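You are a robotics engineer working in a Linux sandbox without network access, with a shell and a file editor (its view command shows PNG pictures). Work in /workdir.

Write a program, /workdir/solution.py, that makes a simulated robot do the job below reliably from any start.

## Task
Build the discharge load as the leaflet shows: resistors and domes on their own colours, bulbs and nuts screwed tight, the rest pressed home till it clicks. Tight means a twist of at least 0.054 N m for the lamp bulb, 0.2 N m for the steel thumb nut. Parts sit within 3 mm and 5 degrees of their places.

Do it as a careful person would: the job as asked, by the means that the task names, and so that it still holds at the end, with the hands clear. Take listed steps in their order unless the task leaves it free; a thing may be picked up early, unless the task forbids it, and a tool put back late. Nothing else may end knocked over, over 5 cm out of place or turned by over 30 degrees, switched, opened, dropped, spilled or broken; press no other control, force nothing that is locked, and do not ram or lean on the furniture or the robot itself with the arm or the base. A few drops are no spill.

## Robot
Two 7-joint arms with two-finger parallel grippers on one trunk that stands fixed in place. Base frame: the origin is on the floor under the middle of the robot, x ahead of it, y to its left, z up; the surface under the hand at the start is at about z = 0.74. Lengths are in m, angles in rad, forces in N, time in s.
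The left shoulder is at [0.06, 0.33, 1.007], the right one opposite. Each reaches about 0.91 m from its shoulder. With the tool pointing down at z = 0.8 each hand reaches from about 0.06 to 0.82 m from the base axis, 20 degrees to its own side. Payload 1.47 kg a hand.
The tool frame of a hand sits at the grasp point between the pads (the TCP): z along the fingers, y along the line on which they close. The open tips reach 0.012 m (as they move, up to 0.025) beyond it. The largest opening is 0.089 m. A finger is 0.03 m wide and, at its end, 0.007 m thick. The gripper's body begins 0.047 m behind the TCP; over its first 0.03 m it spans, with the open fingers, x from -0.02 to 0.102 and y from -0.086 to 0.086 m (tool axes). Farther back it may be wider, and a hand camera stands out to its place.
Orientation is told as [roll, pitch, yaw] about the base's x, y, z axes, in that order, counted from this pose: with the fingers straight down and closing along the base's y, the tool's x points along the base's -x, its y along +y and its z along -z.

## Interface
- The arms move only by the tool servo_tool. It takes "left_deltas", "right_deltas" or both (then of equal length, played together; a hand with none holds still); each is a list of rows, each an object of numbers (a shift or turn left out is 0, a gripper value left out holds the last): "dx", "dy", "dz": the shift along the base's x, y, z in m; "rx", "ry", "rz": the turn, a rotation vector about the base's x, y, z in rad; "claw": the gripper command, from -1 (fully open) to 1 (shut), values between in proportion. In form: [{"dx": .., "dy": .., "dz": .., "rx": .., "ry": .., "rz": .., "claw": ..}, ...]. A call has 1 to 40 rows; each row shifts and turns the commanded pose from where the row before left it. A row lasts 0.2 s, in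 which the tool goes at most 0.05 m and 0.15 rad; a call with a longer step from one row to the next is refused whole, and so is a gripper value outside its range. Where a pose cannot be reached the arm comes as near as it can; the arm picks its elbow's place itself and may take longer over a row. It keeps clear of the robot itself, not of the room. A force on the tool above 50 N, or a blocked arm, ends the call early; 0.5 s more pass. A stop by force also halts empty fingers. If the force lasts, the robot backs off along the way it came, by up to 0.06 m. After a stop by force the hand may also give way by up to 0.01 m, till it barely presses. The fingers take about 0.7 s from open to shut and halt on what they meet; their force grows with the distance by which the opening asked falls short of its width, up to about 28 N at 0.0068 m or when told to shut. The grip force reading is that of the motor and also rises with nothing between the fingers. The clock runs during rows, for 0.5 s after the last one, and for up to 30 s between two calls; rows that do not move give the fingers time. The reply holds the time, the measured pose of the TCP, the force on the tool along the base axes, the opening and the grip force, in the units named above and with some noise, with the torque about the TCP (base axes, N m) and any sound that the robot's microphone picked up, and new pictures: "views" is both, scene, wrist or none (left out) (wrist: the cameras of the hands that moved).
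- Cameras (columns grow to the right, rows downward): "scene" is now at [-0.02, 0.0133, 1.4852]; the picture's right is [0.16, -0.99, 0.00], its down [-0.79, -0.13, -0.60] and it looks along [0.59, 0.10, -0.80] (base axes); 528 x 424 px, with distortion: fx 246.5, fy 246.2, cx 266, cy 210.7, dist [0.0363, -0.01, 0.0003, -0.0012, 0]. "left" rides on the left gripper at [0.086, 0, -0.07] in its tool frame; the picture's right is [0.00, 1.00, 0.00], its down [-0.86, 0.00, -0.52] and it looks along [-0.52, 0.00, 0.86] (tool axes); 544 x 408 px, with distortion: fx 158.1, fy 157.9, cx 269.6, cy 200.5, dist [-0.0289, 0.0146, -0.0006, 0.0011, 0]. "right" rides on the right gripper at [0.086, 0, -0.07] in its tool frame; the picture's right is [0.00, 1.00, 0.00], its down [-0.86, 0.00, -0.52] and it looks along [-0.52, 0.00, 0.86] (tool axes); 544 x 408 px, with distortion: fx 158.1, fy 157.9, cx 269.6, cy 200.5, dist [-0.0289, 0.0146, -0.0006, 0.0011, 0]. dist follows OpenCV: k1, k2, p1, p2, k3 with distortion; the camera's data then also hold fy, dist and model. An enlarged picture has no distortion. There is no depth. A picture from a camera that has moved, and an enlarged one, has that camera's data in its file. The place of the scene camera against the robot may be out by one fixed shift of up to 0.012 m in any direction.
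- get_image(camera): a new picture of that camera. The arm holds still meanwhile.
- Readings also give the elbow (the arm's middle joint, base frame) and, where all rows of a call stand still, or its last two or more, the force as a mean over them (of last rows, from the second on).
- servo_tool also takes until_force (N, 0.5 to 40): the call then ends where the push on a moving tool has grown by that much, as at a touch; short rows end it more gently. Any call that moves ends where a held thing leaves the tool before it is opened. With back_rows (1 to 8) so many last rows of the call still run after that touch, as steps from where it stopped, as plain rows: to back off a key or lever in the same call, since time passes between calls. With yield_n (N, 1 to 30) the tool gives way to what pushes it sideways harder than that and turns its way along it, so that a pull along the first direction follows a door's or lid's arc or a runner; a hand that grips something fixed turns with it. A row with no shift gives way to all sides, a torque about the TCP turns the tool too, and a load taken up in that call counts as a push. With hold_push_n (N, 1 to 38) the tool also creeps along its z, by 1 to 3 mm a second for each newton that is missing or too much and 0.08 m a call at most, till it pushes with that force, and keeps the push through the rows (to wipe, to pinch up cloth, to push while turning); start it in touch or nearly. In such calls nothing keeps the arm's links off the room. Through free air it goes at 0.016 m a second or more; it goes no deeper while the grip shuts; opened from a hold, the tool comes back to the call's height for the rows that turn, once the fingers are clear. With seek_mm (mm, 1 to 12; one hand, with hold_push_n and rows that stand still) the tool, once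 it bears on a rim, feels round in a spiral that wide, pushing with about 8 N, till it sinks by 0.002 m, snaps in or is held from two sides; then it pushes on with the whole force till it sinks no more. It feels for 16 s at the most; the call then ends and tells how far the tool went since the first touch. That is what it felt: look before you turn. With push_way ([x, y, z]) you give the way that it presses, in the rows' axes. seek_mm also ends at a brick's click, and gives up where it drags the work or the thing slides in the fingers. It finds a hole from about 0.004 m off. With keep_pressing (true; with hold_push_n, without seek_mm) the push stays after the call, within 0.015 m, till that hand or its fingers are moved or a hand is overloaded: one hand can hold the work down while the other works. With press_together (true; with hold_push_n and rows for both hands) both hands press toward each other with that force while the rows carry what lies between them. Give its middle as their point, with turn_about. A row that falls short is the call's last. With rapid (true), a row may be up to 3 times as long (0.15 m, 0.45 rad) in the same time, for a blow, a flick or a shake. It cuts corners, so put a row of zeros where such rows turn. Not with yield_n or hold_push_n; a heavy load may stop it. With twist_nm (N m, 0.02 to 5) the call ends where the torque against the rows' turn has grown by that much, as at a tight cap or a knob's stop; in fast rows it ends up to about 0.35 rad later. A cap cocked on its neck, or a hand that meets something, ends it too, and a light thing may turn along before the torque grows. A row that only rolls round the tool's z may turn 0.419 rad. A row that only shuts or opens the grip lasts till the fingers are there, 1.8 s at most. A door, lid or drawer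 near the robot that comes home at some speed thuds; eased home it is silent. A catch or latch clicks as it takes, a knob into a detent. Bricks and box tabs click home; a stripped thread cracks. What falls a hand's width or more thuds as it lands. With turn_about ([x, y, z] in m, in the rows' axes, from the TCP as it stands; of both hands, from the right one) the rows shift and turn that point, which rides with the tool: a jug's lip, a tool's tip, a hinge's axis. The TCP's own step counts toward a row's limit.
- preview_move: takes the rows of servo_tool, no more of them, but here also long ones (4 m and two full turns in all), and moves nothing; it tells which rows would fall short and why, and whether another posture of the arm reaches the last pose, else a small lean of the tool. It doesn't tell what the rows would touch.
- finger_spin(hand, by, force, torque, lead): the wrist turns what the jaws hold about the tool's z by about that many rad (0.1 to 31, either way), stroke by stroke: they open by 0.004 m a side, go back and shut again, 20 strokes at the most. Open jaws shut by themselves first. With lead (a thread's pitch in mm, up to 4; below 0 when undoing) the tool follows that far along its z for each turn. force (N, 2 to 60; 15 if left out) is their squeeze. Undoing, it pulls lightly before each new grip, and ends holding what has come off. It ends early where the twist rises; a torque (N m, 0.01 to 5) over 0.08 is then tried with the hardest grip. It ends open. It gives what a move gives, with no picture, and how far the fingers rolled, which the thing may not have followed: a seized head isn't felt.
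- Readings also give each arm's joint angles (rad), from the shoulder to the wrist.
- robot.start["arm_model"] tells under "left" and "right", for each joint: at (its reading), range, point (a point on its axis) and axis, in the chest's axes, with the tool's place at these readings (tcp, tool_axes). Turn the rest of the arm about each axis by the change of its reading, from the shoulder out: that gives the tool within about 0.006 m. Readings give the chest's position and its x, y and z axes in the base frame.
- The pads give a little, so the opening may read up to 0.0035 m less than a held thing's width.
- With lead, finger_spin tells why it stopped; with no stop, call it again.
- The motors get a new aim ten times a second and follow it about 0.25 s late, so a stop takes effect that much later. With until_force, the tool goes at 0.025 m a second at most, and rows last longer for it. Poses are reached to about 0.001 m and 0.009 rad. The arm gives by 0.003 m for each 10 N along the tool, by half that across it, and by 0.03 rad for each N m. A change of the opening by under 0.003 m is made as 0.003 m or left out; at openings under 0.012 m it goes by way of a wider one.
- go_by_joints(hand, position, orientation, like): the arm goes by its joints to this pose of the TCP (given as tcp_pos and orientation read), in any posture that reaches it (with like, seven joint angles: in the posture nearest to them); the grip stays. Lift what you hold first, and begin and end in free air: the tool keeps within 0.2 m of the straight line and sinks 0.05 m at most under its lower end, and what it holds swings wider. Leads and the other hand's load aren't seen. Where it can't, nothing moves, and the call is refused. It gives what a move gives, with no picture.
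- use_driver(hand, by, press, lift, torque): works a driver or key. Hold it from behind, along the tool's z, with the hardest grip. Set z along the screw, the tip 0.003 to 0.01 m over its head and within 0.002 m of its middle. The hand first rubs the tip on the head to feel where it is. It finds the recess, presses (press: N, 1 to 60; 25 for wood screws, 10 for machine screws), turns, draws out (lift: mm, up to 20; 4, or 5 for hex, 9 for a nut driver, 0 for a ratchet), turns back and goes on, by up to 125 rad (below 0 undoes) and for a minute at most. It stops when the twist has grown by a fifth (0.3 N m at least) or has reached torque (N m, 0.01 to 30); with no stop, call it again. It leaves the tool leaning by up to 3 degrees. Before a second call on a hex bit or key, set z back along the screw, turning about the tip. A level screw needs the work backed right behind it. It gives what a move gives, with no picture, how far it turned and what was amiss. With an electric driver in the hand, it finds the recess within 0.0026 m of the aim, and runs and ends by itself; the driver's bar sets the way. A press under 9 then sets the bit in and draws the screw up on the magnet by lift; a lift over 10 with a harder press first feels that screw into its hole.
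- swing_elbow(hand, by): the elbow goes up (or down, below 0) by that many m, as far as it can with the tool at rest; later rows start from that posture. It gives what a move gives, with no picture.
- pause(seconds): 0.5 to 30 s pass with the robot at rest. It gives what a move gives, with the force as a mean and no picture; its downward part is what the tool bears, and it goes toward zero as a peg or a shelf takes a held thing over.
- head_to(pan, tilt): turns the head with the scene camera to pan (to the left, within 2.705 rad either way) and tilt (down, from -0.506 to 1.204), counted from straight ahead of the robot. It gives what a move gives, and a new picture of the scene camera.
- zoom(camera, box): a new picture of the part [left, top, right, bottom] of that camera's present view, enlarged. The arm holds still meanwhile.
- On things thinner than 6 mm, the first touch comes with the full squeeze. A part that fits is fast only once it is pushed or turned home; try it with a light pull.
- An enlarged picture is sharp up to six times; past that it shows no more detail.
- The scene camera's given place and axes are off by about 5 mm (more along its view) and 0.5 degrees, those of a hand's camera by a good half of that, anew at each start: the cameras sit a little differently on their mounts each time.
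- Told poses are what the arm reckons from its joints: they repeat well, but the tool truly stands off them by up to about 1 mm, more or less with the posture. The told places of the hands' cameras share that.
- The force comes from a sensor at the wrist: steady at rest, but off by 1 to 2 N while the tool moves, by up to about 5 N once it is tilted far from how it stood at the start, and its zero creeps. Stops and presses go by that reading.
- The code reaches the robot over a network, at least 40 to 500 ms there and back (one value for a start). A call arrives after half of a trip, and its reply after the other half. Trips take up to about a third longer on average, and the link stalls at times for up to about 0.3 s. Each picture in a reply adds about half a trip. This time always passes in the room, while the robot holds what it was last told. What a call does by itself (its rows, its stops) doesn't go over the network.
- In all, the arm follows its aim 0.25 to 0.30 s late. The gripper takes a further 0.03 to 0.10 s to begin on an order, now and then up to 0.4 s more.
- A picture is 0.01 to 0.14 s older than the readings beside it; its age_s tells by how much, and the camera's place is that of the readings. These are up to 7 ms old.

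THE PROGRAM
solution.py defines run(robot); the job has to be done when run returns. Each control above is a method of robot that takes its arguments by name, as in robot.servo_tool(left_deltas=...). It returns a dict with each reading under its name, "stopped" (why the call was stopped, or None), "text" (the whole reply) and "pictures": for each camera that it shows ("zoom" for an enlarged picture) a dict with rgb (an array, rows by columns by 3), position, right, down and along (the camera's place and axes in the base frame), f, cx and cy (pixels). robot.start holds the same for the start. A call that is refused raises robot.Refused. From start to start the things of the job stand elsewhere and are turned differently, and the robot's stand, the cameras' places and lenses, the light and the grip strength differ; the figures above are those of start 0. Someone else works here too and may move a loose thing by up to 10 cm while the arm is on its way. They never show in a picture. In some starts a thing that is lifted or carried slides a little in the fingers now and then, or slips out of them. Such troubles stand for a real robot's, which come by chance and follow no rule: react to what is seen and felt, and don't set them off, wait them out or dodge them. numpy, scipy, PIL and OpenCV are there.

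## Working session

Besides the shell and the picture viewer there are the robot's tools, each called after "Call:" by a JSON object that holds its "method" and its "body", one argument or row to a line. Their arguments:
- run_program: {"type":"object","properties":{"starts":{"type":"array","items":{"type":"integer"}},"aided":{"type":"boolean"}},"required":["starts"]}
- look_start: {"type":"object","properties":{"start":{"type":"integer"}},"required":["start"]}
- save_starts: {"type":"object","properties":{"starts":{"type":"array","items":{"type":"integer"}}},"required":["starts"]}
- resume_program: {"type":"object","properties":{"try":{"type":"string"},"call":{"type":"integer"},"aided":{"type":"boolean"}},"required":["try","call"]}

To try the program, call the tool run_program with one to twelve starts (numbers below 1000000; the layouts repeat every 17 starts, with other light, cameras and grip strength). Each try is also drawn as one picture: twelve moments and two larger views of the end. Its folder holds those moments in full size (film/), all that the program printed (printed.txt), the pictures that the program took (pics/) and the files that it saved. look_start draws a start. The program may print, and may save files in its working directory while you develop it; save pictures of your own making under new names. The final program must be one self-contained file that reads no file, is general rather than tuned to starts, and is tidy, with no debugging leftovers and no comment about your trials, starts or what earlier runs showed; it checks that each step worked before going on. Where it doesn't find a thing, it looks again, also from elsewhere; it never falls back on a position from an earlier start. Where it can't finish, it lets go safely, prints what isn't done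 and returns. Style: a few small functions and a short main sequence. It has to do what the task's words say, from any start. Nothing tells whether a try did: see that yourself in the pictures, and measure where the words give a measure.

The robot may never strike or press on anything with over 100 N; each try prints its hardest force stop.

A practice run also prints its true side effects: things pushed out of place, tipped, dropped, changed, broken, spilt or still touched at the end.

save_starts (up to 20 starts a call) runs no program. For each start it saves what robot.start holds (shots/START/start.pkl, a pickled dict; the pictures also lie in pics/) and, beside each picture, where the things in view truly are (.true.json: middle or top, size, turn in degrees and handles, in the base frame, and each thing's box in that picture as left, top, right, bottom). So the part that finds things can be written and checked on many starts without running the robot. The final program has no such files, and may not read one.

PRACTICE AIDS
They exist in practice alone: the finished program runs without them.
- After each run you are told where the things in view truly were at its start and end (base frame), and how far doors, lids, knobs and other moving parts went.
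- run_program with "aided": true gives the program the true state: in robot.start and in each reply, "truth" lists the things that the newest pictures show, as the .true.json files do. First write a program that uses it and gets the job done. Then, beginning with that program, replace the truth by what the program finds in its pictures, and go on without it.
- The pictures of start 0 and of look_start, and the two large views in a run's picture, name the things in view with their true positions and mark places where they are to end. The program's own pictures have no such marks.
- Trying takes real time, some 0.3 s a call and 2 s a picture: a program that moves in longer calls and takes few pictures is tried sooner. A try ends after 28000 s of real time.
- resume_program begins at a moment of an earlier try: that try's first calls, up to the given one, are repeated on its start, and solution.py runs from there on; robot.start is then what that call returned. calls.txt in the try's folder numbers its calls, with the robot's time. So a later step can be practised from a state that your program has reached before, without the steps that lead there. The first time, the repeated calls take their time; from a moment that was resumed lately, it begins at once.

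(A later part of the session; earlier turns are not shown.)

```bash
cd /workdir && wc -l src/*.py && cat src/j_grasp.py
```

```text
   73 src/a_geometry.py
   59 src/b_arm.py
  124 src/c_shapes.py
   38 src/d_hand.py
   91 src/d_kit.py
  119 src/d_things.py
  170 src/e_view.py
  133 src/f_find.py
   35 src/g_terrain.py
   96 src/h_hand.py
  245 src/i_bench.py
  197 src/j_grasp.py
  125 src/k_pick.py
  231 src/l_fit.py
   81 src/m_job.py
 1817 total


# ---------------------------------------------------------------- choosing a grasp

TIPS = np.array([(x, 0, z) for x in range(-56, 57, 4) for z in np.arange(-24, 26, 1.5)]) * MM
Stance = collections.namedtuple("Stance", "part tool posture")
Plan = collections.namedtuple("Plan", "cost kind hand pinch start end")
NO_PLAN = Plan(25, None, None, None, None, None)
SHUT = Pinch(None, 0.0, None, 0.0)


@functools.cache
def jaws(width, gap):
    """Points on the hand, both shut on this width and opened by the gap, counted from the middle of the shut tips."""
    shapes = [hand_shape(round(opening / MM)) for opening in (width, width + 2 * gap)]
    return np.vstack([rows[:, :3] for shape in shapes for rows in (shape.edges, shape.faces)]) - Z * tip_reach(width)


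def on_pads(points):
    """How far each point lies within the outline of the pads, for each place of the tips."""
    x, _, z = np.moveaxis(points - TIPS[:, None], 2, 0)
    return np.minimum(0.015 - np.abs(x), 0.02 - np.abs(z + 0.02))


def styles(part, pinch, step):
    """The tool's directions in the part's frame, each with the places for the tips and how poorly they hold."""
    patch, body = apply(pinch.frame, pinch.patch), part.shape.faces[:, :3]
    bulge = np.abs(apply(inverse(pinch.frame), body)[:, 1]) - pinch.width / 2
    wider = thinned(body[bulge > (pinch.gap - MM if pinch.gap > GAP else MM)], 150)
    for tilt in np.arange(-180, 180, step):
        if tilt and part.fold == ROUND and abs(pinch.frame[:3, 1] @ part.axis) > 0.9 or part.axis is Y and abs(tilt) > 70:
            continue
        frame = pinch.frame @ turn(Y * tilt * DEG) @ DOWN
        inset = on_pads(apply(inverse(frame), patch))
        depth = inset.max(1)
        held = inset > np.minimum(depth - MM, MM)[:, None]
        held = held / held.sum(1, keepdims=True)
        middle = held @ patch
        spread = np.sqrt(np.abs(held @ patch ** 2 - middle ** 2).sum(1))
        costs = (6 * np.exp(-depth / (2.7 * MM)) + np.minimum(3.5 * MM / (spread + MM), 2) ** 2
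                 + np.sqrt(middle ** 2 @ (1, 1, 0.1)) / 0.012 + 3 * (pinch.gap < GAP) + 4.5 * (pinch.gap > GAP))
        usable = depth > (-0.1 * min(pinch.width, 0.025) if part.fold == ROUND else 1.5 * MM)
        usable &= np.all(on_pads(apply(inverse(frame), wider)) < -MM, axis=1)
        usable &= TIPS[:, 2] - apply(inverse(frame), part.shape.corners)[:, 2].min() < 0.052
        if usable.any():
            yield frame, TIPS[usable], costs[usable]


def slant_cost(frame):
    """Hands that point down, close level and carry the camera high are best; those that lean too far are ruled out."""
    slant, skew = np.arccos(np.clip(-frame[2, 2], -1, 1)), abs(frame[2, 1])
    cost = (slant / (45 * DEG)) ** 2 + 6 * skew ** 2 + 0.8 * max(0, -frame[2, 0])
    return cost if slant < 70 * DEG and skew < 0.75 else np.inf


def crowding(bench, terrain, points, moves):
    """The cost of how near the points of a hand come to other things, for each of the moves."""
    to_wall = bench.wall - points[:, 1].max() - moves[:, 1]
    costs = np.where(to_wall > 8 * MM, np.exp(-np.abs(to_wall) / 0.02), np.inf)
    near = points[terrain.clearance(points, 60) + moves[:, 2].min() < 6 * MM]
    near = near[np.argsort(near[:, 2])]
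    near = near[np.unique(terrain.cells(near) @ (terrain.CELLS[1], 1), return_index=True)[1]]
    level, which = np.unique(moves.round(3) * (1, 1, 0), axis=0, return_inverse=True)
    for margin, cost in ((0, np.inf), (1, 3), (2, 1), (5, 0.5)):
        clearance = terrain.clearance(near + level[:, None], margin).min(1, initial=1)[which.ravel()] + moves[:, 2]
        costs += np.where(clearance < MM, cost, 0.5 * np.exp(-np.abs(clearance) / MM))
        if np.isinf(costs).all():
            break
    return costs


def stances(bench, hand, terrain, pinch, grasp, tips, poses, allowance=np.inf):
    """For each place of the tips, the cost of the best of the part's poses, and that pose with the arm's posture."""
    costs, chosen = np.full(len(tips), np.inf), np.full(len(tips), None)
    for slant, pose in sorted(((slant_cost(pose @ grasp), pose) for pose in poses), key=first):
        frame, places = pose @ grasp, tips - Z * tip_reach(pinch.width)
        if slant < min(allowance, costs.min() + 0.5):
            cost, posture = bench.posture_for(hand, frame @ shift(*places.mean(0)), terrain)
            if cost + slant < min(allowance, costs.min() + 0.5):
                points = apply(frame, jaws(pinch.width, pinch.gap))
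                cost = cost + slant + crowding(bench, terrain, points, tips @ frame[:3, :3].T)
                for k in np.flatnonzero(cost < costs):
                    costs[k], chosen[k] = cost[k], Stance(pose, frame @ shift(*places[k]), posture)
    return costs, chosen


def workable(bench, plan, terrain):
    """Whether the arm gets to both ends of a plan, and into the free air over them."""
    return all(bench.posture_for(plan.hand, shift(z=height) @ stance.tool, terrain, stance.posture)[0] < 0.9
               for stance in (plan.start, plan.end) for height in (0, 0.08))


def best_rest(part, found, grasp):
    """How the part is best laid down from this grasp, and at what cost: as it lies well, or else as it was found."""
    rests = [(rank / 2, pose) for rank, way in enumerate([*part.ways, part.halfway])
             for pose in part.alike(part.resting(way))]
    rests.append((6, part.resting(shift(*-found[:3, 3]) @ found)))
    return min(((cost + slant_cost(pose @ grasp), pose) for cost, pose in rests), key=first)


def makeshift_pinches(part):
    """Pinches for cramped places: with a narrow gap, and askew, so that the jaws turn the part straight."""
    yield from (pinch._replace(gap=GAP / 2) for pinch in part.pinches)
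    if part.fold == ROUND:
        side = part.pinches[0]
        length = np.ptp(side.patch, axis=0)
        for along, swing in itertools.product((-0.5, 0, 0.5), (-0.85, -0.45, 0.45, 0.85)):
            frame = side.frame @ shift(*along * (1 - abs(swing)) * length) @ turn(swing * np.cross(Y, unit(length)))
            yield Pinch(frame, side.width, side.patch * 0.012 / length.max(), (2 + 12 * abs(swing)) * MM)
    for pinch, axis in itertools.product(part.pinches[part.fold == ROUND:], (X, -X, Z, -Z)):
        yield pinch._replace(frame=pinch.frame @ turn(0.25 * axis), gap=2 * GAP)


def plan_grasp(bench, hands, part, pose, terrain, kind):
    """The best grasp of the part in this pose. One of the kind "seat" must also serve to put it into its seat.

    After misses, chance has a say, so that the same grasp is not tried over and over.
    """
    ends, pinches = [part.alike(pose)], [*part.pinches, *makeshift_pinches(part)]
    if kind == "seat":
        ends, pinches = [*ends, part.alike(bench.board.pose @ part.seat)], part.pinches
    best, options = NO_PLAN, []
    for pinch in pinches:
        for grasp, tips, costs in styles(part, pinch, 15 / len(ends)):
            costs = costs + min(part.misses, 3) * CHANCE.random() + (kind == "aside" and best_rest(part, pose, grasp)[0])
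            slants = sum(min(slant_cost(pose @ grasp) for pose in poses) for poses in ends)
            options.append((costs.min() + slants, pinch, grasp, tips, costs))
    for (least, pinch, grasp, tips, costs), hand in itertools.product(sorted(options, key=first), hands):
        if least + 0.3 < best.cost:
            chosen = []
            for poses in ends:
                more, found = stances(bench, hand, terrain, pinch, grasp, tips, poses, best.cost - costs.min())
                costs, chosen = costs + more, [*chosen, found]
            k = costs.argmin()
            if costs[k] < best.cost and workable(bench, plan := Plan(costs[k], kind, hand, pinch, chosen[0][k], chosen[-1][k]), terrain):
                best = plan
    return best


def push_strokes(part, terrain):
    """The free ways to slide the part, each as its cost, a frame facing the side to push on, and the stroke."""
    body = apply(part.pose, thinned(part.shape.faces[:, :3], 400))
    along = part.pose[:3, :3] @ (part.axis if abs(part.pose[2, :3] @ part.axis) < 0.7 else X)
    lowest = max(min(terrain.clearance(body, 0).min(), 0) - MM, -3 * MM)
    lengths = np.arange(8, 41 if body[:, 2].min() < TABLE + 4 * MM else 17, 4) * MM
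    for side, veer in itertools.product(range(4), (-0.5, 0, 0.5)):
        face = shift(*part.pose[:3, 3]) @ turn(Z * (np.arctan2(along[1], along[0]) + side * np.pi / 2))
        steps = np.outer(lengths, (face @ turn(Z * veer))[:3, 0])
        steps = steps[np.cumprod(np.mean(terrain.clearance(body + steps[:, None], 0) < lowest, 1) < 0.01) > 0]
        if len(steps) > 1:
            hemmed = np.mean(terrain.under(body + steps[-1], 14) > face[2, 3] - 3 * MM)
            walled = np.mean(terrain.under(body + steps[-1], 60) > TABLE + 0.12)
            cost = 9 + 10 * hemmed + 6 * walled - len(steps) / 3 + 60 * steps[-1, 0] * (face[0, 3] > 0.8)
            yield cost, face @ shift(apply(inverse(face), body)[:, 0].min()), steps[-1]


def push_styles(part):
    """Poses of the shut fingers just behind a side that faces along -x, each with its cost."""
    leans = [(0, 0, 0), (0, -0.4, 0), *np.outer((0.6, -0.6, 1, -1), X)]
    for yaw, lean in itertools.product((0, 90, 180, 270), leans):
        frame = turn(lean) @ turn(Z * yaw * DEG) @ DOWN
        points = apply(frame, jaws(0.0, 0.0))
        heights = points[:, 2] - points[:, 2].min()
        front = points[heights < part.shape.thickness / 2 + 4 * MM, 0].max()
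        frame = shift(-GAP - front, -points[heights < 3 * MM, 1].mean(), -points[:, 2].min()) @ frame
        for aside, height in itertools.product((0, -7, 7), (-4, 1)):
            yield (abs(aside) + height) / 5, shift(0, aside * MM, height * MM) @ frame


def plan_push(bench, hands, part, terrain):
    """The best stroke of the shut fingers that slides the part toward open space."""
    best, strokes = NO_PLAN, sorted(push_strokes(part, terrain), key=first)
    for (least, face, stroke), hand, (more, grasp) in itertools.product(strokes, hands, push_styles(part)):
        tips = np.outer(np.linspace(0, 1, 5), stroke @ (face @ grasp)[:3, :3])
        costs, found = stances(bench, hand, terrain, SHUT, grasp, tips, [face], best.cost - least - more)
        plan = Plan(least + more + costs.max(), "push", hand, SHUT, found[0], found[-1])
        if plan.cost < best.cost and workable(bench, plan, terrain):
            best = plan
    return best


def choose_plan(bench, part, hands):
    """Take the part straight to its seat; failing that, aside to a free spot; failing that, push it or look closer."""
    terrain = bench.terrain(without=part)
    plan, detour = plan_grasp(bench, hands, part, part.pose, terrain, "seat"), 6 + 2 * part.moves
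    if plan.cost > detour + 1:
        aside = plan_grasp(bench, hands, part, part.pose, terrain, "aside")
        plan = aside if aside.cost + detour < plan.cost or not plan.hand else plan
    if plan.cost > 12 - 2 * part.misses:
        push = plan_push(bench, hands, part, terrain)
        plan = push if push.hand and push.cost < plan.cost + 2 * part.misses else plan
    if not plan.hand:
        plan = plan_grasp(bench, hands, part, part.pose, Terrain([]), "look")
    note('plan', part.name, desc(plan))
    if not plan.hand:
        raise Trouble("it is out of reach")
    return plan
```

```bash
cd /workdir && cat src/k_pick.py src/l_fit.py src/m_job.py
```

```text
# ---------------------------------------------------------------- picking a part up

FINE = (3, 2, 1.2, 0.8, 0.6)


def odd_poses(part, surveys):
    """The poses, of all heights and turned any way, that best suit the surveys of two close views."""
    (aside, above), view, shape = surveys, surveys[0].view, part.shape

    def along_sight(pose, step):
        places = view.on_level(view.project(pose[:3, 3]), np.arange(TABLE + step / 2, TABLE + 0.11, step)[:, None])
        return [shift(*place - pose[:3, 3]) @ pose for place in places]

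    rough = [aside.rate(shape, shift(*pose[:3, 3]) @ way, 0.022, 2)
             for pose in along_sight(part.pose, 0.028) for way in part.tumbles()]
    both = []
    for score, pose in sorted(rough, key=first)[-120:]:
        other, pose = max((above.rate(shape, moved, 3 * MM, 2) for moved in along_sight(pose, 4 * MM)
                           if apart(moved, pose) < 0.03), key=first)
        both.append((score * other, pose))
    return [pose for _, pose in sorted(both, key=first)[-40:]]


def refine(bench, part, views):
    """The part's pose in two close views, and how well it fits: flat on the mat, unless raised or tilted fits better."""
    middle = part.pose[:2, 3]
    surveys = [Survey(overhead([view], middle - 0.17, middle + 0.17, 0.7 * MM)) for view in views]
    for survey, thing in itertools.product(surveys, bench.things):
        if thing.pose is not None and thing is not part:
            survey.explain(thing.shape, thing.pose, weight=1.5 if thing is bench.board else 6)

    def extent(pose):
        return sum(len(view.outline(part.shape, pose)[0]) for view in views) + 1

    def fitted(rough, spread=(4 * MM, 4 * MM, 4 * MM, 15 * DEG, 15 * DEG, 15 * DEG)):
        pose, share = fit_pose(views, part.shape, rough, spread, (4, *FINE))
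        looks = np.prod([survey.rate(part.shape, pose)[0] for survey in surveys])
        return share * looks ** 0.15 * min(extent(pose) / expected, 1.6) ** 0.3, share, pose

    def level(rough, lift):
        return fitted(rough, (3 * MM, 3 * MM, lift, DEG, DEG, 6 * DEG))

    expected = extent(part.pose)
    flat = max((level(part.levelled(pose), MM) for pose in part.lookalikes(part.pose)), key=first)
    best = max(map(fitted, (flat[2], *part.lookalikes(part.pose))), key=first)
    if best[0] < 0.55:
        best = max(best, *map(fitted, odd_poses(part, surveys)), key=first)
        best = max(best, *map(fitted, part.lookalikes(best[2])), key=first)
    raised = level(at_height(part.levelled(best[2]), best[2]), 3 * MM)
    _, score, pose = max(((fit[0] + favour, fit[0], fit[2]) for fit, favour in ((flat, 0.03), (raised, 0.015), (best, 0))), key=first)
    note('refined', part.name, p6(pose), np.array([*flat[:2], *best[:2], part.score, raised[0]]).round(2), tr(pose)); show(views, [(part.shape, pose)])
    return pose, score


def stand_off(bench, plan, misses):
    """Bring the hand to a place above and beside its grasp: at first behind it, if the arm can get there."""
    hand, tool = plan.hand, plan.start.tool
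    back = unit((0.3 * unit(hand.arm.shoulder - tool[:3, 3]) - tool[:3, 2]) * (1, 1, 0))
    bench.park(bench.other(hand))
    hand.grip(max(0.07, plan.pinch.width + 2 * GAP))
    for height, veer in itertools.product((0.1, 0.05), np.roll((0, 60, -60, 120, -120, 180), -(misses % 3))):
        if bench.reaches(hand, shift(*apply(turn(Z * veer * DEG), 0.08 * back) + height * Z) @ tool, plan.start.posture):
            return
    raise Trouble("the hand cannot get a good look at it")


def observe(bench, hand, part):
    """Take stock around a part, unless it lies on the board, from where the hand is. Returns a close view of it."""
    middle = part.pose[:3, 3]
    if Terrain([bench.board], solids=1).under(middle, 0) < TABLE + MM:
        bench.take_stock(bench.survey([hand.look(middle, 0.14)], middle[:2] - 0.2, middle[:2] + 0.2, 0.7 * MM), part)
    if part.pose is None:
        raise Trouble("it is no longer where it was")
    return hand.look(part.pose[:3, 3], part.shape.radius + 0.02)


def close_in(bench, part):
    """Bring a hand over the part, looking at it from two places on the way. Returns the plan for moving it."""
    plan, planned_for = choose_plan(bench, part, bench.hands), part.pose
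    stand_off(bench, plan, part.misses)
    hand, from_aside = plan.hand, observe(bench, plan.hand, part)
    if apart(part.pose, planned_for) > 0.01:
        plan = choose_plan(bench, part, [hand])
    for again in range(4):
        bench.travel(hand, plan.start.tool, plan.start.posture)
        pose, share = refine(bench, part, [from_aside, hand.look(part.pose[:3, 3], part.shape.radius + 0.03)])
        if share < 0.25:
            raise Trouble("it does not look like that part")
        before, part.pose = part.pose, pose
        if min(apart(alike, before) for alike in part.alike(pose)) >= again * 2 * MM:
            plan = choose_plan(bench, part, [hand])
        if plan.kind == "look" or np.linalg.norm(turn_between(hand.pose, plan.start.tool)) < 0.3:
            return plan
    raise Trouble("it does not keep still")


def reach_down(plan):
    """Bring the fingers down beside the part, at the last along the faces of their pads."""
    hand, tool = plan.hand, plan.start.tool
    hand.grip(plan.pinch.width + 2 * plan.pinch.gap)
    near = shift(*0.03 * unit(Z - tool[2, 1] * tool[:3, 1])) @ tool
    hand.glide(at_height(near, hand.pose), near, tool, until_force=6)
    note('at grasp', p6(inverse(tool) @ hand.pose), hand.posture, plan.start.posture)
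    if np.linalg.norm((hand.pose - tool)[:3, 3]) > 3 * MM:
        raise Trouble("the fingers did not get down to it")


def take_hold(part, plan):
    hand = plan.hand
    hand.grip(0)
    note('width', hand.width, plan.pinch.width)
    if not -5 * MM < hand.width - plan.pinch.width < max(GAP, plan.pinch.gap):
        hand.grip(max(hand.width + 2 * GAP, plan.pinch.width + 2 * plan.pinch.gap))
        raise Trouble("the fingers did not get hold of it")
    hand.load, hand.held_width = part, min(hand.width, plan.pinch.width)
    hand.hold = inverse(hand.pose) @ plan.start.part
    part.pose, part.found = None, plan.start.part
    hand.hold[1, 3] = (inverse(plan.start.tool) @ plan.start.part)[1, 3]


def push(part, plan):
    plan.hand.glide(plan.end.tool, until_force=10)
    part.pose = shift(*(plan.hand.pose - plan.start.tool)[:2, 3]) @ part.pose


# ---------------------------------------------------------------- putting a part down, or in its seat

LIKELY_SLIDE = np.array([2 * MM, MM, 2 * MM, 2 * DEG, 3 * DEG, 2 * DEG])


def let_go(bench, hand):
    hand.load.pose, hand.load = hand.pose @ hand.hold, None
    hand.grip(hand.width + 2 * GAP)
    bench.rise(hand)


def free_spots(part, terrain):
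    """A few places with plenty of room for the part and for the fingers around it, the handiest first."""
    spots = np.array([(x, y) for x in np.arange(0.33, 0.75, 0.01) for y in np.arange(-0.45, 0.4, 0.01)])
    cramped = sum(terrain.under(spots, int(part.shape.radius / MM) + margin) > TABLE + MM for margin in (0, 5, 15, 30, 50))
    costs = np.linalg.norm(spots - (0.43, -0.05), axis=1) + 0.15 * cramped
    for _ in range(6):
        spot = spots[costs.argmin()]
        yield costs.min(), shift(*spot)
        costs += np.linalg.norm(spots - spot, axis=1) < 0.07


def ways_to_lay(bench, hand, terrain):
    """Stances that lay the load on a free spot, flat if the grasp allows, and with its top toward the robot."""
    part, skin, ways = hand.load, hand.skin(), []
    rest = best_rest(part, part.found, inverse(hand.hold))[1]
    rest = shift(z=TABLE - apply(rest @ inverse(hand.hold), skin)[:, 2].min()) @ rest
    for far, spot in free_spots(part, terrain):
        options = []
        for yaw in range(0, 360, 30):
            pose = spot @ swung(rest, yaw * DEG)
            cost, posture = bench.posture_for(hand, tool := pose @ inverse(hand.hold), terrain)
            if cost < np.inf and terrain.clearance(apply(tool, skin), 5).min() > -5 * MM:
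                options.append((cost + 3 * far + 2 * pose[0, 2], Stance(pose, tool, posture)))
        ways += [(cost + rank, stance) for rank, (cost, stance) in enumerate(sorted(options, key=first))]
    return [stance for _, stance in sorted(ways, key=first)[:12]]


def set_aside(bench, hand):
    """Lay the load down where a new grasp can take it to its seat."""
    part, terrain, options = hand.load, bench.terrain(), []
    for stance in ways_to_lay(bench, hand, terrain):
        options.append((plan_grasp(bench, bench.hands, part, stance.part, terrain, "seat").cost, stance))
        if len(options) > 2 and min(options, key=first)[0] < 6:
            break
    note('aside', [(round(c,1), p6(s.part)[:2].round().tolist()) for c, s in options])
    for _, stance in sorted(options, key=first):
        if bench.reaches(hand, stance.tool, stance.posture):
            hand.glide(stance.tool, shift(z=-0.025) @ stance.tool, step=3 * MM, until_force=4)
            let_go(bench, hand)
            part.pose, part.moves = part.levelled(part.pose), part.moves + 1
            return
    raise Trouble("there is no place to put it down")


def sight_load(bench, hand, as_grasped, target):
    """Find how the load sits in the fingers, where it may have slid. Returns the view, which also shows the target."""
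    part, fits = hand.load, []
    view = hand.look((hand.pose @ hand.hold + target)[:3, 3] / 2, part.shape.radius + 0.035)
    for slide in itertools.product((0, -3 * MM, 3 * MM), [0], (0, -3 * MM, 3 * MM), [0], (0, -4 * DEG, 4 * DEG), [0]):
        values, (share,) = fit_edges(lambda values: [(view, part.shape, hand.pose @ nudged(as_grasped, slide + values))],
                                     LIKELY_SLIDE / 3, FINE)
        fits.append((share - 0.12 * any(slide) - 0.02 * np.sum(((slide + values) / LIKELY_SLIDE) ** 2), share, slide + values))
    _, share, slide = max(fits, key=first)
    hand.hold = nudged(as_grasped, slide)
    note('inhand', np.r_[slide[:3]/MM,slide[3:]/DEG].round(1), share, fits[0][1], tr(hand.pose @ hand.hold)); show([view], [(part.shape, hand.pose @ hand.hold)])
    if share < 0.25:
        raise Trouble("it does not sit right in the fingers")
    view.screens = [(part.shape, hand.pose @ hand.hold)]
    return view


def board_in(bench, view):
    """How the board is shifted in this view from where it is taken to be."""
    view.screens += bench.fitted()
    pose, share = fit_pose([view], BOARD, bench.board.pose, [MM] * 3 + [0.2 * DEG] * 3, FINE)
    note('board', p6(inverse(bench.board.pose) @ pose), share)
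    view.screens.append((BOARD, pose))
    return pose @ inverse(bench.board.pose) if share > 0.35 else np.eye(4)


def line_up(bench, hand, stance, as_grasped):
    """Hold the load just over the mouth of its seat. Returns the hand's pose that would put it fully in."""
    bench.travel(hand, stance.tool, stance.posture)
    for _ in range(5):
        goal = board_in(bench, sight_load(bench, hand, as_grasped, stance.part)) @ stance.part @ inverse(hand.hold)
        over = shift(z=hand.load.entry + 5 * MM) @ goal
        off = apart(over, hand.pose, 0.03)
        hand.glide(over, until_force=8)
        if off < 4 * MM:
            return goal
    raise Trouble("it cannot be lined up with its seat")


def press(hand, depth, force):
    """Go straight down by this much and press on with the force. The aim slants the way in which the arm gives."""
    home, give = shift(z=-depth) @ hand.pose, MM * (Z + 0.4 * unit((hand.pose[:3, 3] - hand.arm.shoulder) * (1, 1, 0)))
    r = hand.glide(home, shift(*-(force + 4) * give) @ home, step=2.5 * MM, until_force=force)
    if not r["stopped"]:
        note('EASE', hand.force)
        hand.glide(shift(*0.75 * hand.force[2] * give) @ hand.aim)
    return r


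def feel_in(hand, goal):
    """Lower the load toward its goal, feeling round if it bears on the rim of a hole. Tells whether it has entered."""
    entry, hand.clicked = hand.load.entry, False; seat = goal @ hand.hold

    def entered():
        return hand.clicked or (hand.pose - goal)[2, 3] < max(entry - 4 * MM, entry / 2)

    r = hand.glide(shift(z=entry + 3 * MM) @ goal, shift(z=-3 * MM) @ goal, step=2 * MM, until_force=4); where('touch', hand, seat, r)
    if entered() or hand.load.axis is Y:
        return entered()
    felt = hand.play([{}] * 3, hold_push_n=8, push_way=[0, 0, -1], seek_mm=3); where('seek', hand, seat, felt)
    return (entered() or "sank" in str(felt["stopped"])) and np.linalg.norm((hand.pose - goal)[:2, 3]) < 5 * MM


def insert(bench, hand, stance):
    """Set the load into its seat and let go. After a miss, aim to either side, the way in which sight is least sure."""
    part, as_grasped = hand.load, hand.hold
    way = stance.part[:3, 1] if part.axis is Y else np.cross(stance.tool[:3, 1], Z)
    for aside in itertools.islice(part.aims, 3):
        goal = shift(*aside * MM * way) @ line_up(bench, hand, stance, as_grasped); save(bench)
        if feel_in(hand, goal):
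            if not part.thread:
                r = press(hand, (hand.pose - goal)[2, 3], 20); where('press', hand, goal @ hand.hold, r)
            let_go(bench, hand)
            part.placed, part.clicked = True, hand.clicked
            return
    raise Trouble("it does not go into its seat")


def inspect(bench, hand, part):
    """Look at a part that was let go in its seat. Returns the seat as seen, and how far the part stands over it."""
    seat = bench.board.pose @ part.seat
    hand.grip(max(hand.width, 0.06))
    view = hand.look(seat[:3, 3], part.shape.radius + 0.035)
    view.screens = [(part.shape, seat)]
    seat = board_in(bench, view) @ seat
    fits = []
    for height, (roll, pitch) in itertools.product(np.arange(0, part.entry, 4 * MM), ((0, 0), (5, 0), (-5, 0), (0, 5), (0, -5))):
        pose, share = fit_pose([view], part.shape, seat @ nudge((0, 0, height - 0.01, roll * DEG, pitch * DEG, 0)) @ shift(z=0.01),
                               (0.2 * MM, 0.2 * MM, 3 * MM, DEG, DEG, DEG), FINE)
        fits.append((share - 0.02 * abs(roll + pitch), pose))
    share, pose = max(fits, key=first)
    note('inspect', p6(inverse(seat) @ pose), share, tr(pose)); show([view], [(part.shape, pose)])
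    part.pose = pose
    if share < 0.3 and not part.clicked:
        part.placed = False
        raise Trouble("it is not in its seat")
    return seat, (pose - seat)[2, 3]


def stand_over(bench, part, opening, height):
    """Bring a hand over the part in its seat. Returns it and the stance with its tips at this height on the part."""
    seat, grasp = bench.board.pose @ part.seat, shift(z=height) @ turn(turn_between(UPRIGHT, part.pinches[0].frame)) @ DOWN

    def remoteness(hand):
        return max(0.67, np.linalg.norm((seat[:3, 3] - hand.arm.shoulder)[:2])), np.linalg.norm((seat - hand.pose)[:3, 3])

    for hand in sorted(bench.hands, key=remoteness):
        bench.park(bench.other(hand))
        _, (stance,) = stances(bench, hand, Terrain([]), SHUT._replace(width=opening), grasp, np.zeros((1, 3)), part.alike(seat))
        if stance and bench.reaches(hand, stance.tool, stance.posture):
            return hand, stance
    raise Trouble("no hand can get at it from above")


def screw_tight(hand, pitch, torque):
    """Run down what is between the fingers and tighten it. Tells whether the twist twice rose to the torque."""
    def rises_to(twist, by):
        reply = hand.note(hand.robot.finger_spin(hand=hand.name, by=by, torque=twist, lead=pitch)); note('spin', hand.pose[:3,3], reply["fingers rolled"], reply['strokes'])
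        return "rose to the torque" in str(reply["stopped"])

    return (any(rises_to(min(torque, 0.1), 31) for _ in range(5))
            and all(any(rises_to(torque, 2.5) for _ in range(3)) for _ in range(2)))


def fasten(bench, part):
    """Screw a part in its seat tight, or press it home with the finger tips, until it is seen to be fully down."""
    grip = part.pinches[0]
    if part.thread:
        opening, height = grip.width + 0.014, apply(grip.frame, grip.patch)[:, 2].min() - 0.5 * MM
    else:
        opening, height = part.spread, part.shape.corners[:, 2].max()
    hand, stance = stand_over(bench, part, opening, height)
    fast = not part.thread and (part.clicked or part.shape is BRIDGE)
    for tries in range(4):
        seat, proud = inspect(bench, hand, part); save(bench)
        if fast and proud < (2.2 if tries else 1.2) * MM:
            part.pose, part.fixed = bench.board.pose @ part.seat, True
            return
        if tries < 3:
            touch = shift(*(seat - stance.part)[:3, 3] + proud * Z) @ stance.tool
            hand.grip(opening); hand.hold = inverse(stance.tool) @ stance.part
            r = hand.glide(shift(z=0.02) @ touch, touch, until_force=5); where('above', hand, seat, r)
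            if part.thread:
                fast = screw_tight(hand, part.thread.pitch, part.thread.tight * (1.35 - 0.12 * tries))
            else:
                hand.clicked = part.clicked
                r = press(hand, proud + (hand.pose - touch)[2, 3], 32 + 4 * tries); where('top press', hand, seat, r)
                fast = part.clicked = hand.clicked
            bench.rise(hand)
    part.placed = False
    raise Trouble("it does not go home")


def fit(bench, part):
    """One go at a loose part: it ends in its seat, or in a place from where it is easier to take there."""
    lead = part.pose
    try:
        plan = close_in(bench, part)
    except Trouble:
        part.false_leads.append(lead if part.pose is None else part.pose)
        raise
    if plan.kind == "look":
        raise Trouble("the fingers cannot get at it")
    try:
        reach_down(plan)
        (push if plan.kind == "push" else take_hold)(part, plan)
        if plan.kind == "seat":
            insert(bench, plan.hand, plan.end)
        else:
            part.misses = 0
    finally:
        if plan.hand.load:
            set_aside(bench, plan.hand)
        bench.rise(plan.hand)


# ---------------------------------------------------------------- the job

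def sight_fallen(bench, part, survey):
    """The best match of a part that fell, among what has changed in the head camera's survey since the start."""
    change = np.linalg.norm(np.log((survey.view.rgb + 20) / (bench.first_survey.view.rgb + 20)), axis=2)
    survey.explained = survey.likeness["mat"] + np.where(cv2.blur(change, (7, 7)) > 0.13, 0.04, 4)
    survey.edges *= 1 - 0.7 * bench.first_survey.edges
    for other in bench.parts:
        if other.pose is not None and other is not part:
            survey.explain(other.shape, other.pose)
            survey.wipe(other.shape, other.pose)
    matches = survey.seek(part, Terrain([])) + survey.seek(part, bench.terrain(without=part), anyhow=True)
    return max(((score * part.trust(pose), pose) for score, pose in matches), key=first, default=(0, None))


def sightings(bench, part):
    """Where a part seems to be, and how surely: to the head camera, then to the hands' cameras from place to place."""
    def sighting(survey):
        part.pose, part.score = None, 0
        bench.take_stock(survey, part)
        return part.score, part.pose

    survey = bench.survey(bench.overview(), *bench.mat, MM)
    from_head = sighting(survey)
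    if part.found is not None and from_head[0] < SURE:
        yield sight_fallen(bench, part, survey)
    yield from_head
    for y, x in itertools.product(np.arange(bench.mat[0, 1] + 0.1, bench.wall - 0.1, 0.2), (0.4, 0.67)):
        hand, middle = bench.hands[int(y < 0)], np.array([x + 0.07, y])
        bench.park(bench.other(hand))
        if bench.reaches(hand, shift(x, y, TABLE + 0.17) @ turn(-Y * 0.4) @ OUTWARD):
            yield sighting(bench.survey([hand.look((*middle, TABLE), 0.22)], middle - 0.3, middle + 0.3, MM))


def search(bench, part):
    """Look for a lost part until it is plainly seen, or else go by the best sighting."""
    best = 0, None
    for sighting in sightings(bench, part):
        best = max(best, sighting, key=first); note('search', sighting[1] is not None and p6(sighting[1]), float(sighting[0]))
        if best[0] > 0.3:
            break
    part.pose = best[1]
    if part.pose is None:
        raise Trouble("it is nowhere to be seen")


def do_step(bench, parts):
    """Fit the parts of one step of the leaflet, coming back to those that give trouble."""
    troubles = {}
    for _, part, _ in itertools.product(range(3), parts, range(4)):
        if not part.fixed:
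            try:
                save(bench); note('=====', part.name, bench.parts.index(part))
                for hand in bench.hands:
                    if hand.load:
                        set_aside(bench, hand)
                if part.pose is None or not part.placed and part.trust(part.pose) < 0.5:
                    search(bench, part)
                if not part.placed:
                    fit(bench, part)
                if part.placed:
                    fasten(bench, part)
            except (Trouble, bench.robot.Refused) as trouble:
                part.misses += 1
                troubles[part] = trouble; note('TROUBLE', trouble)
    if left := [f"{part.name}: {troubles.get(part, 'no grasp takes it to its seat')}" for part in parts if not part.fixed]:
        raise Trouble("; ".join(left))


def run(robot):
    bench = Bench(robot)
    try:
        bench.get_ready()
        for parts in bench.steps:
            do_step(bench, parts)
    except (Trouble, robot.Refused) as trouble:
        print(f"Stopped ({trouble}). Not fitted:", ", ".join(part.name for part in bench.parts if not part.fixed))
    for hand in bench.hands:
        bench.park(hand)
```

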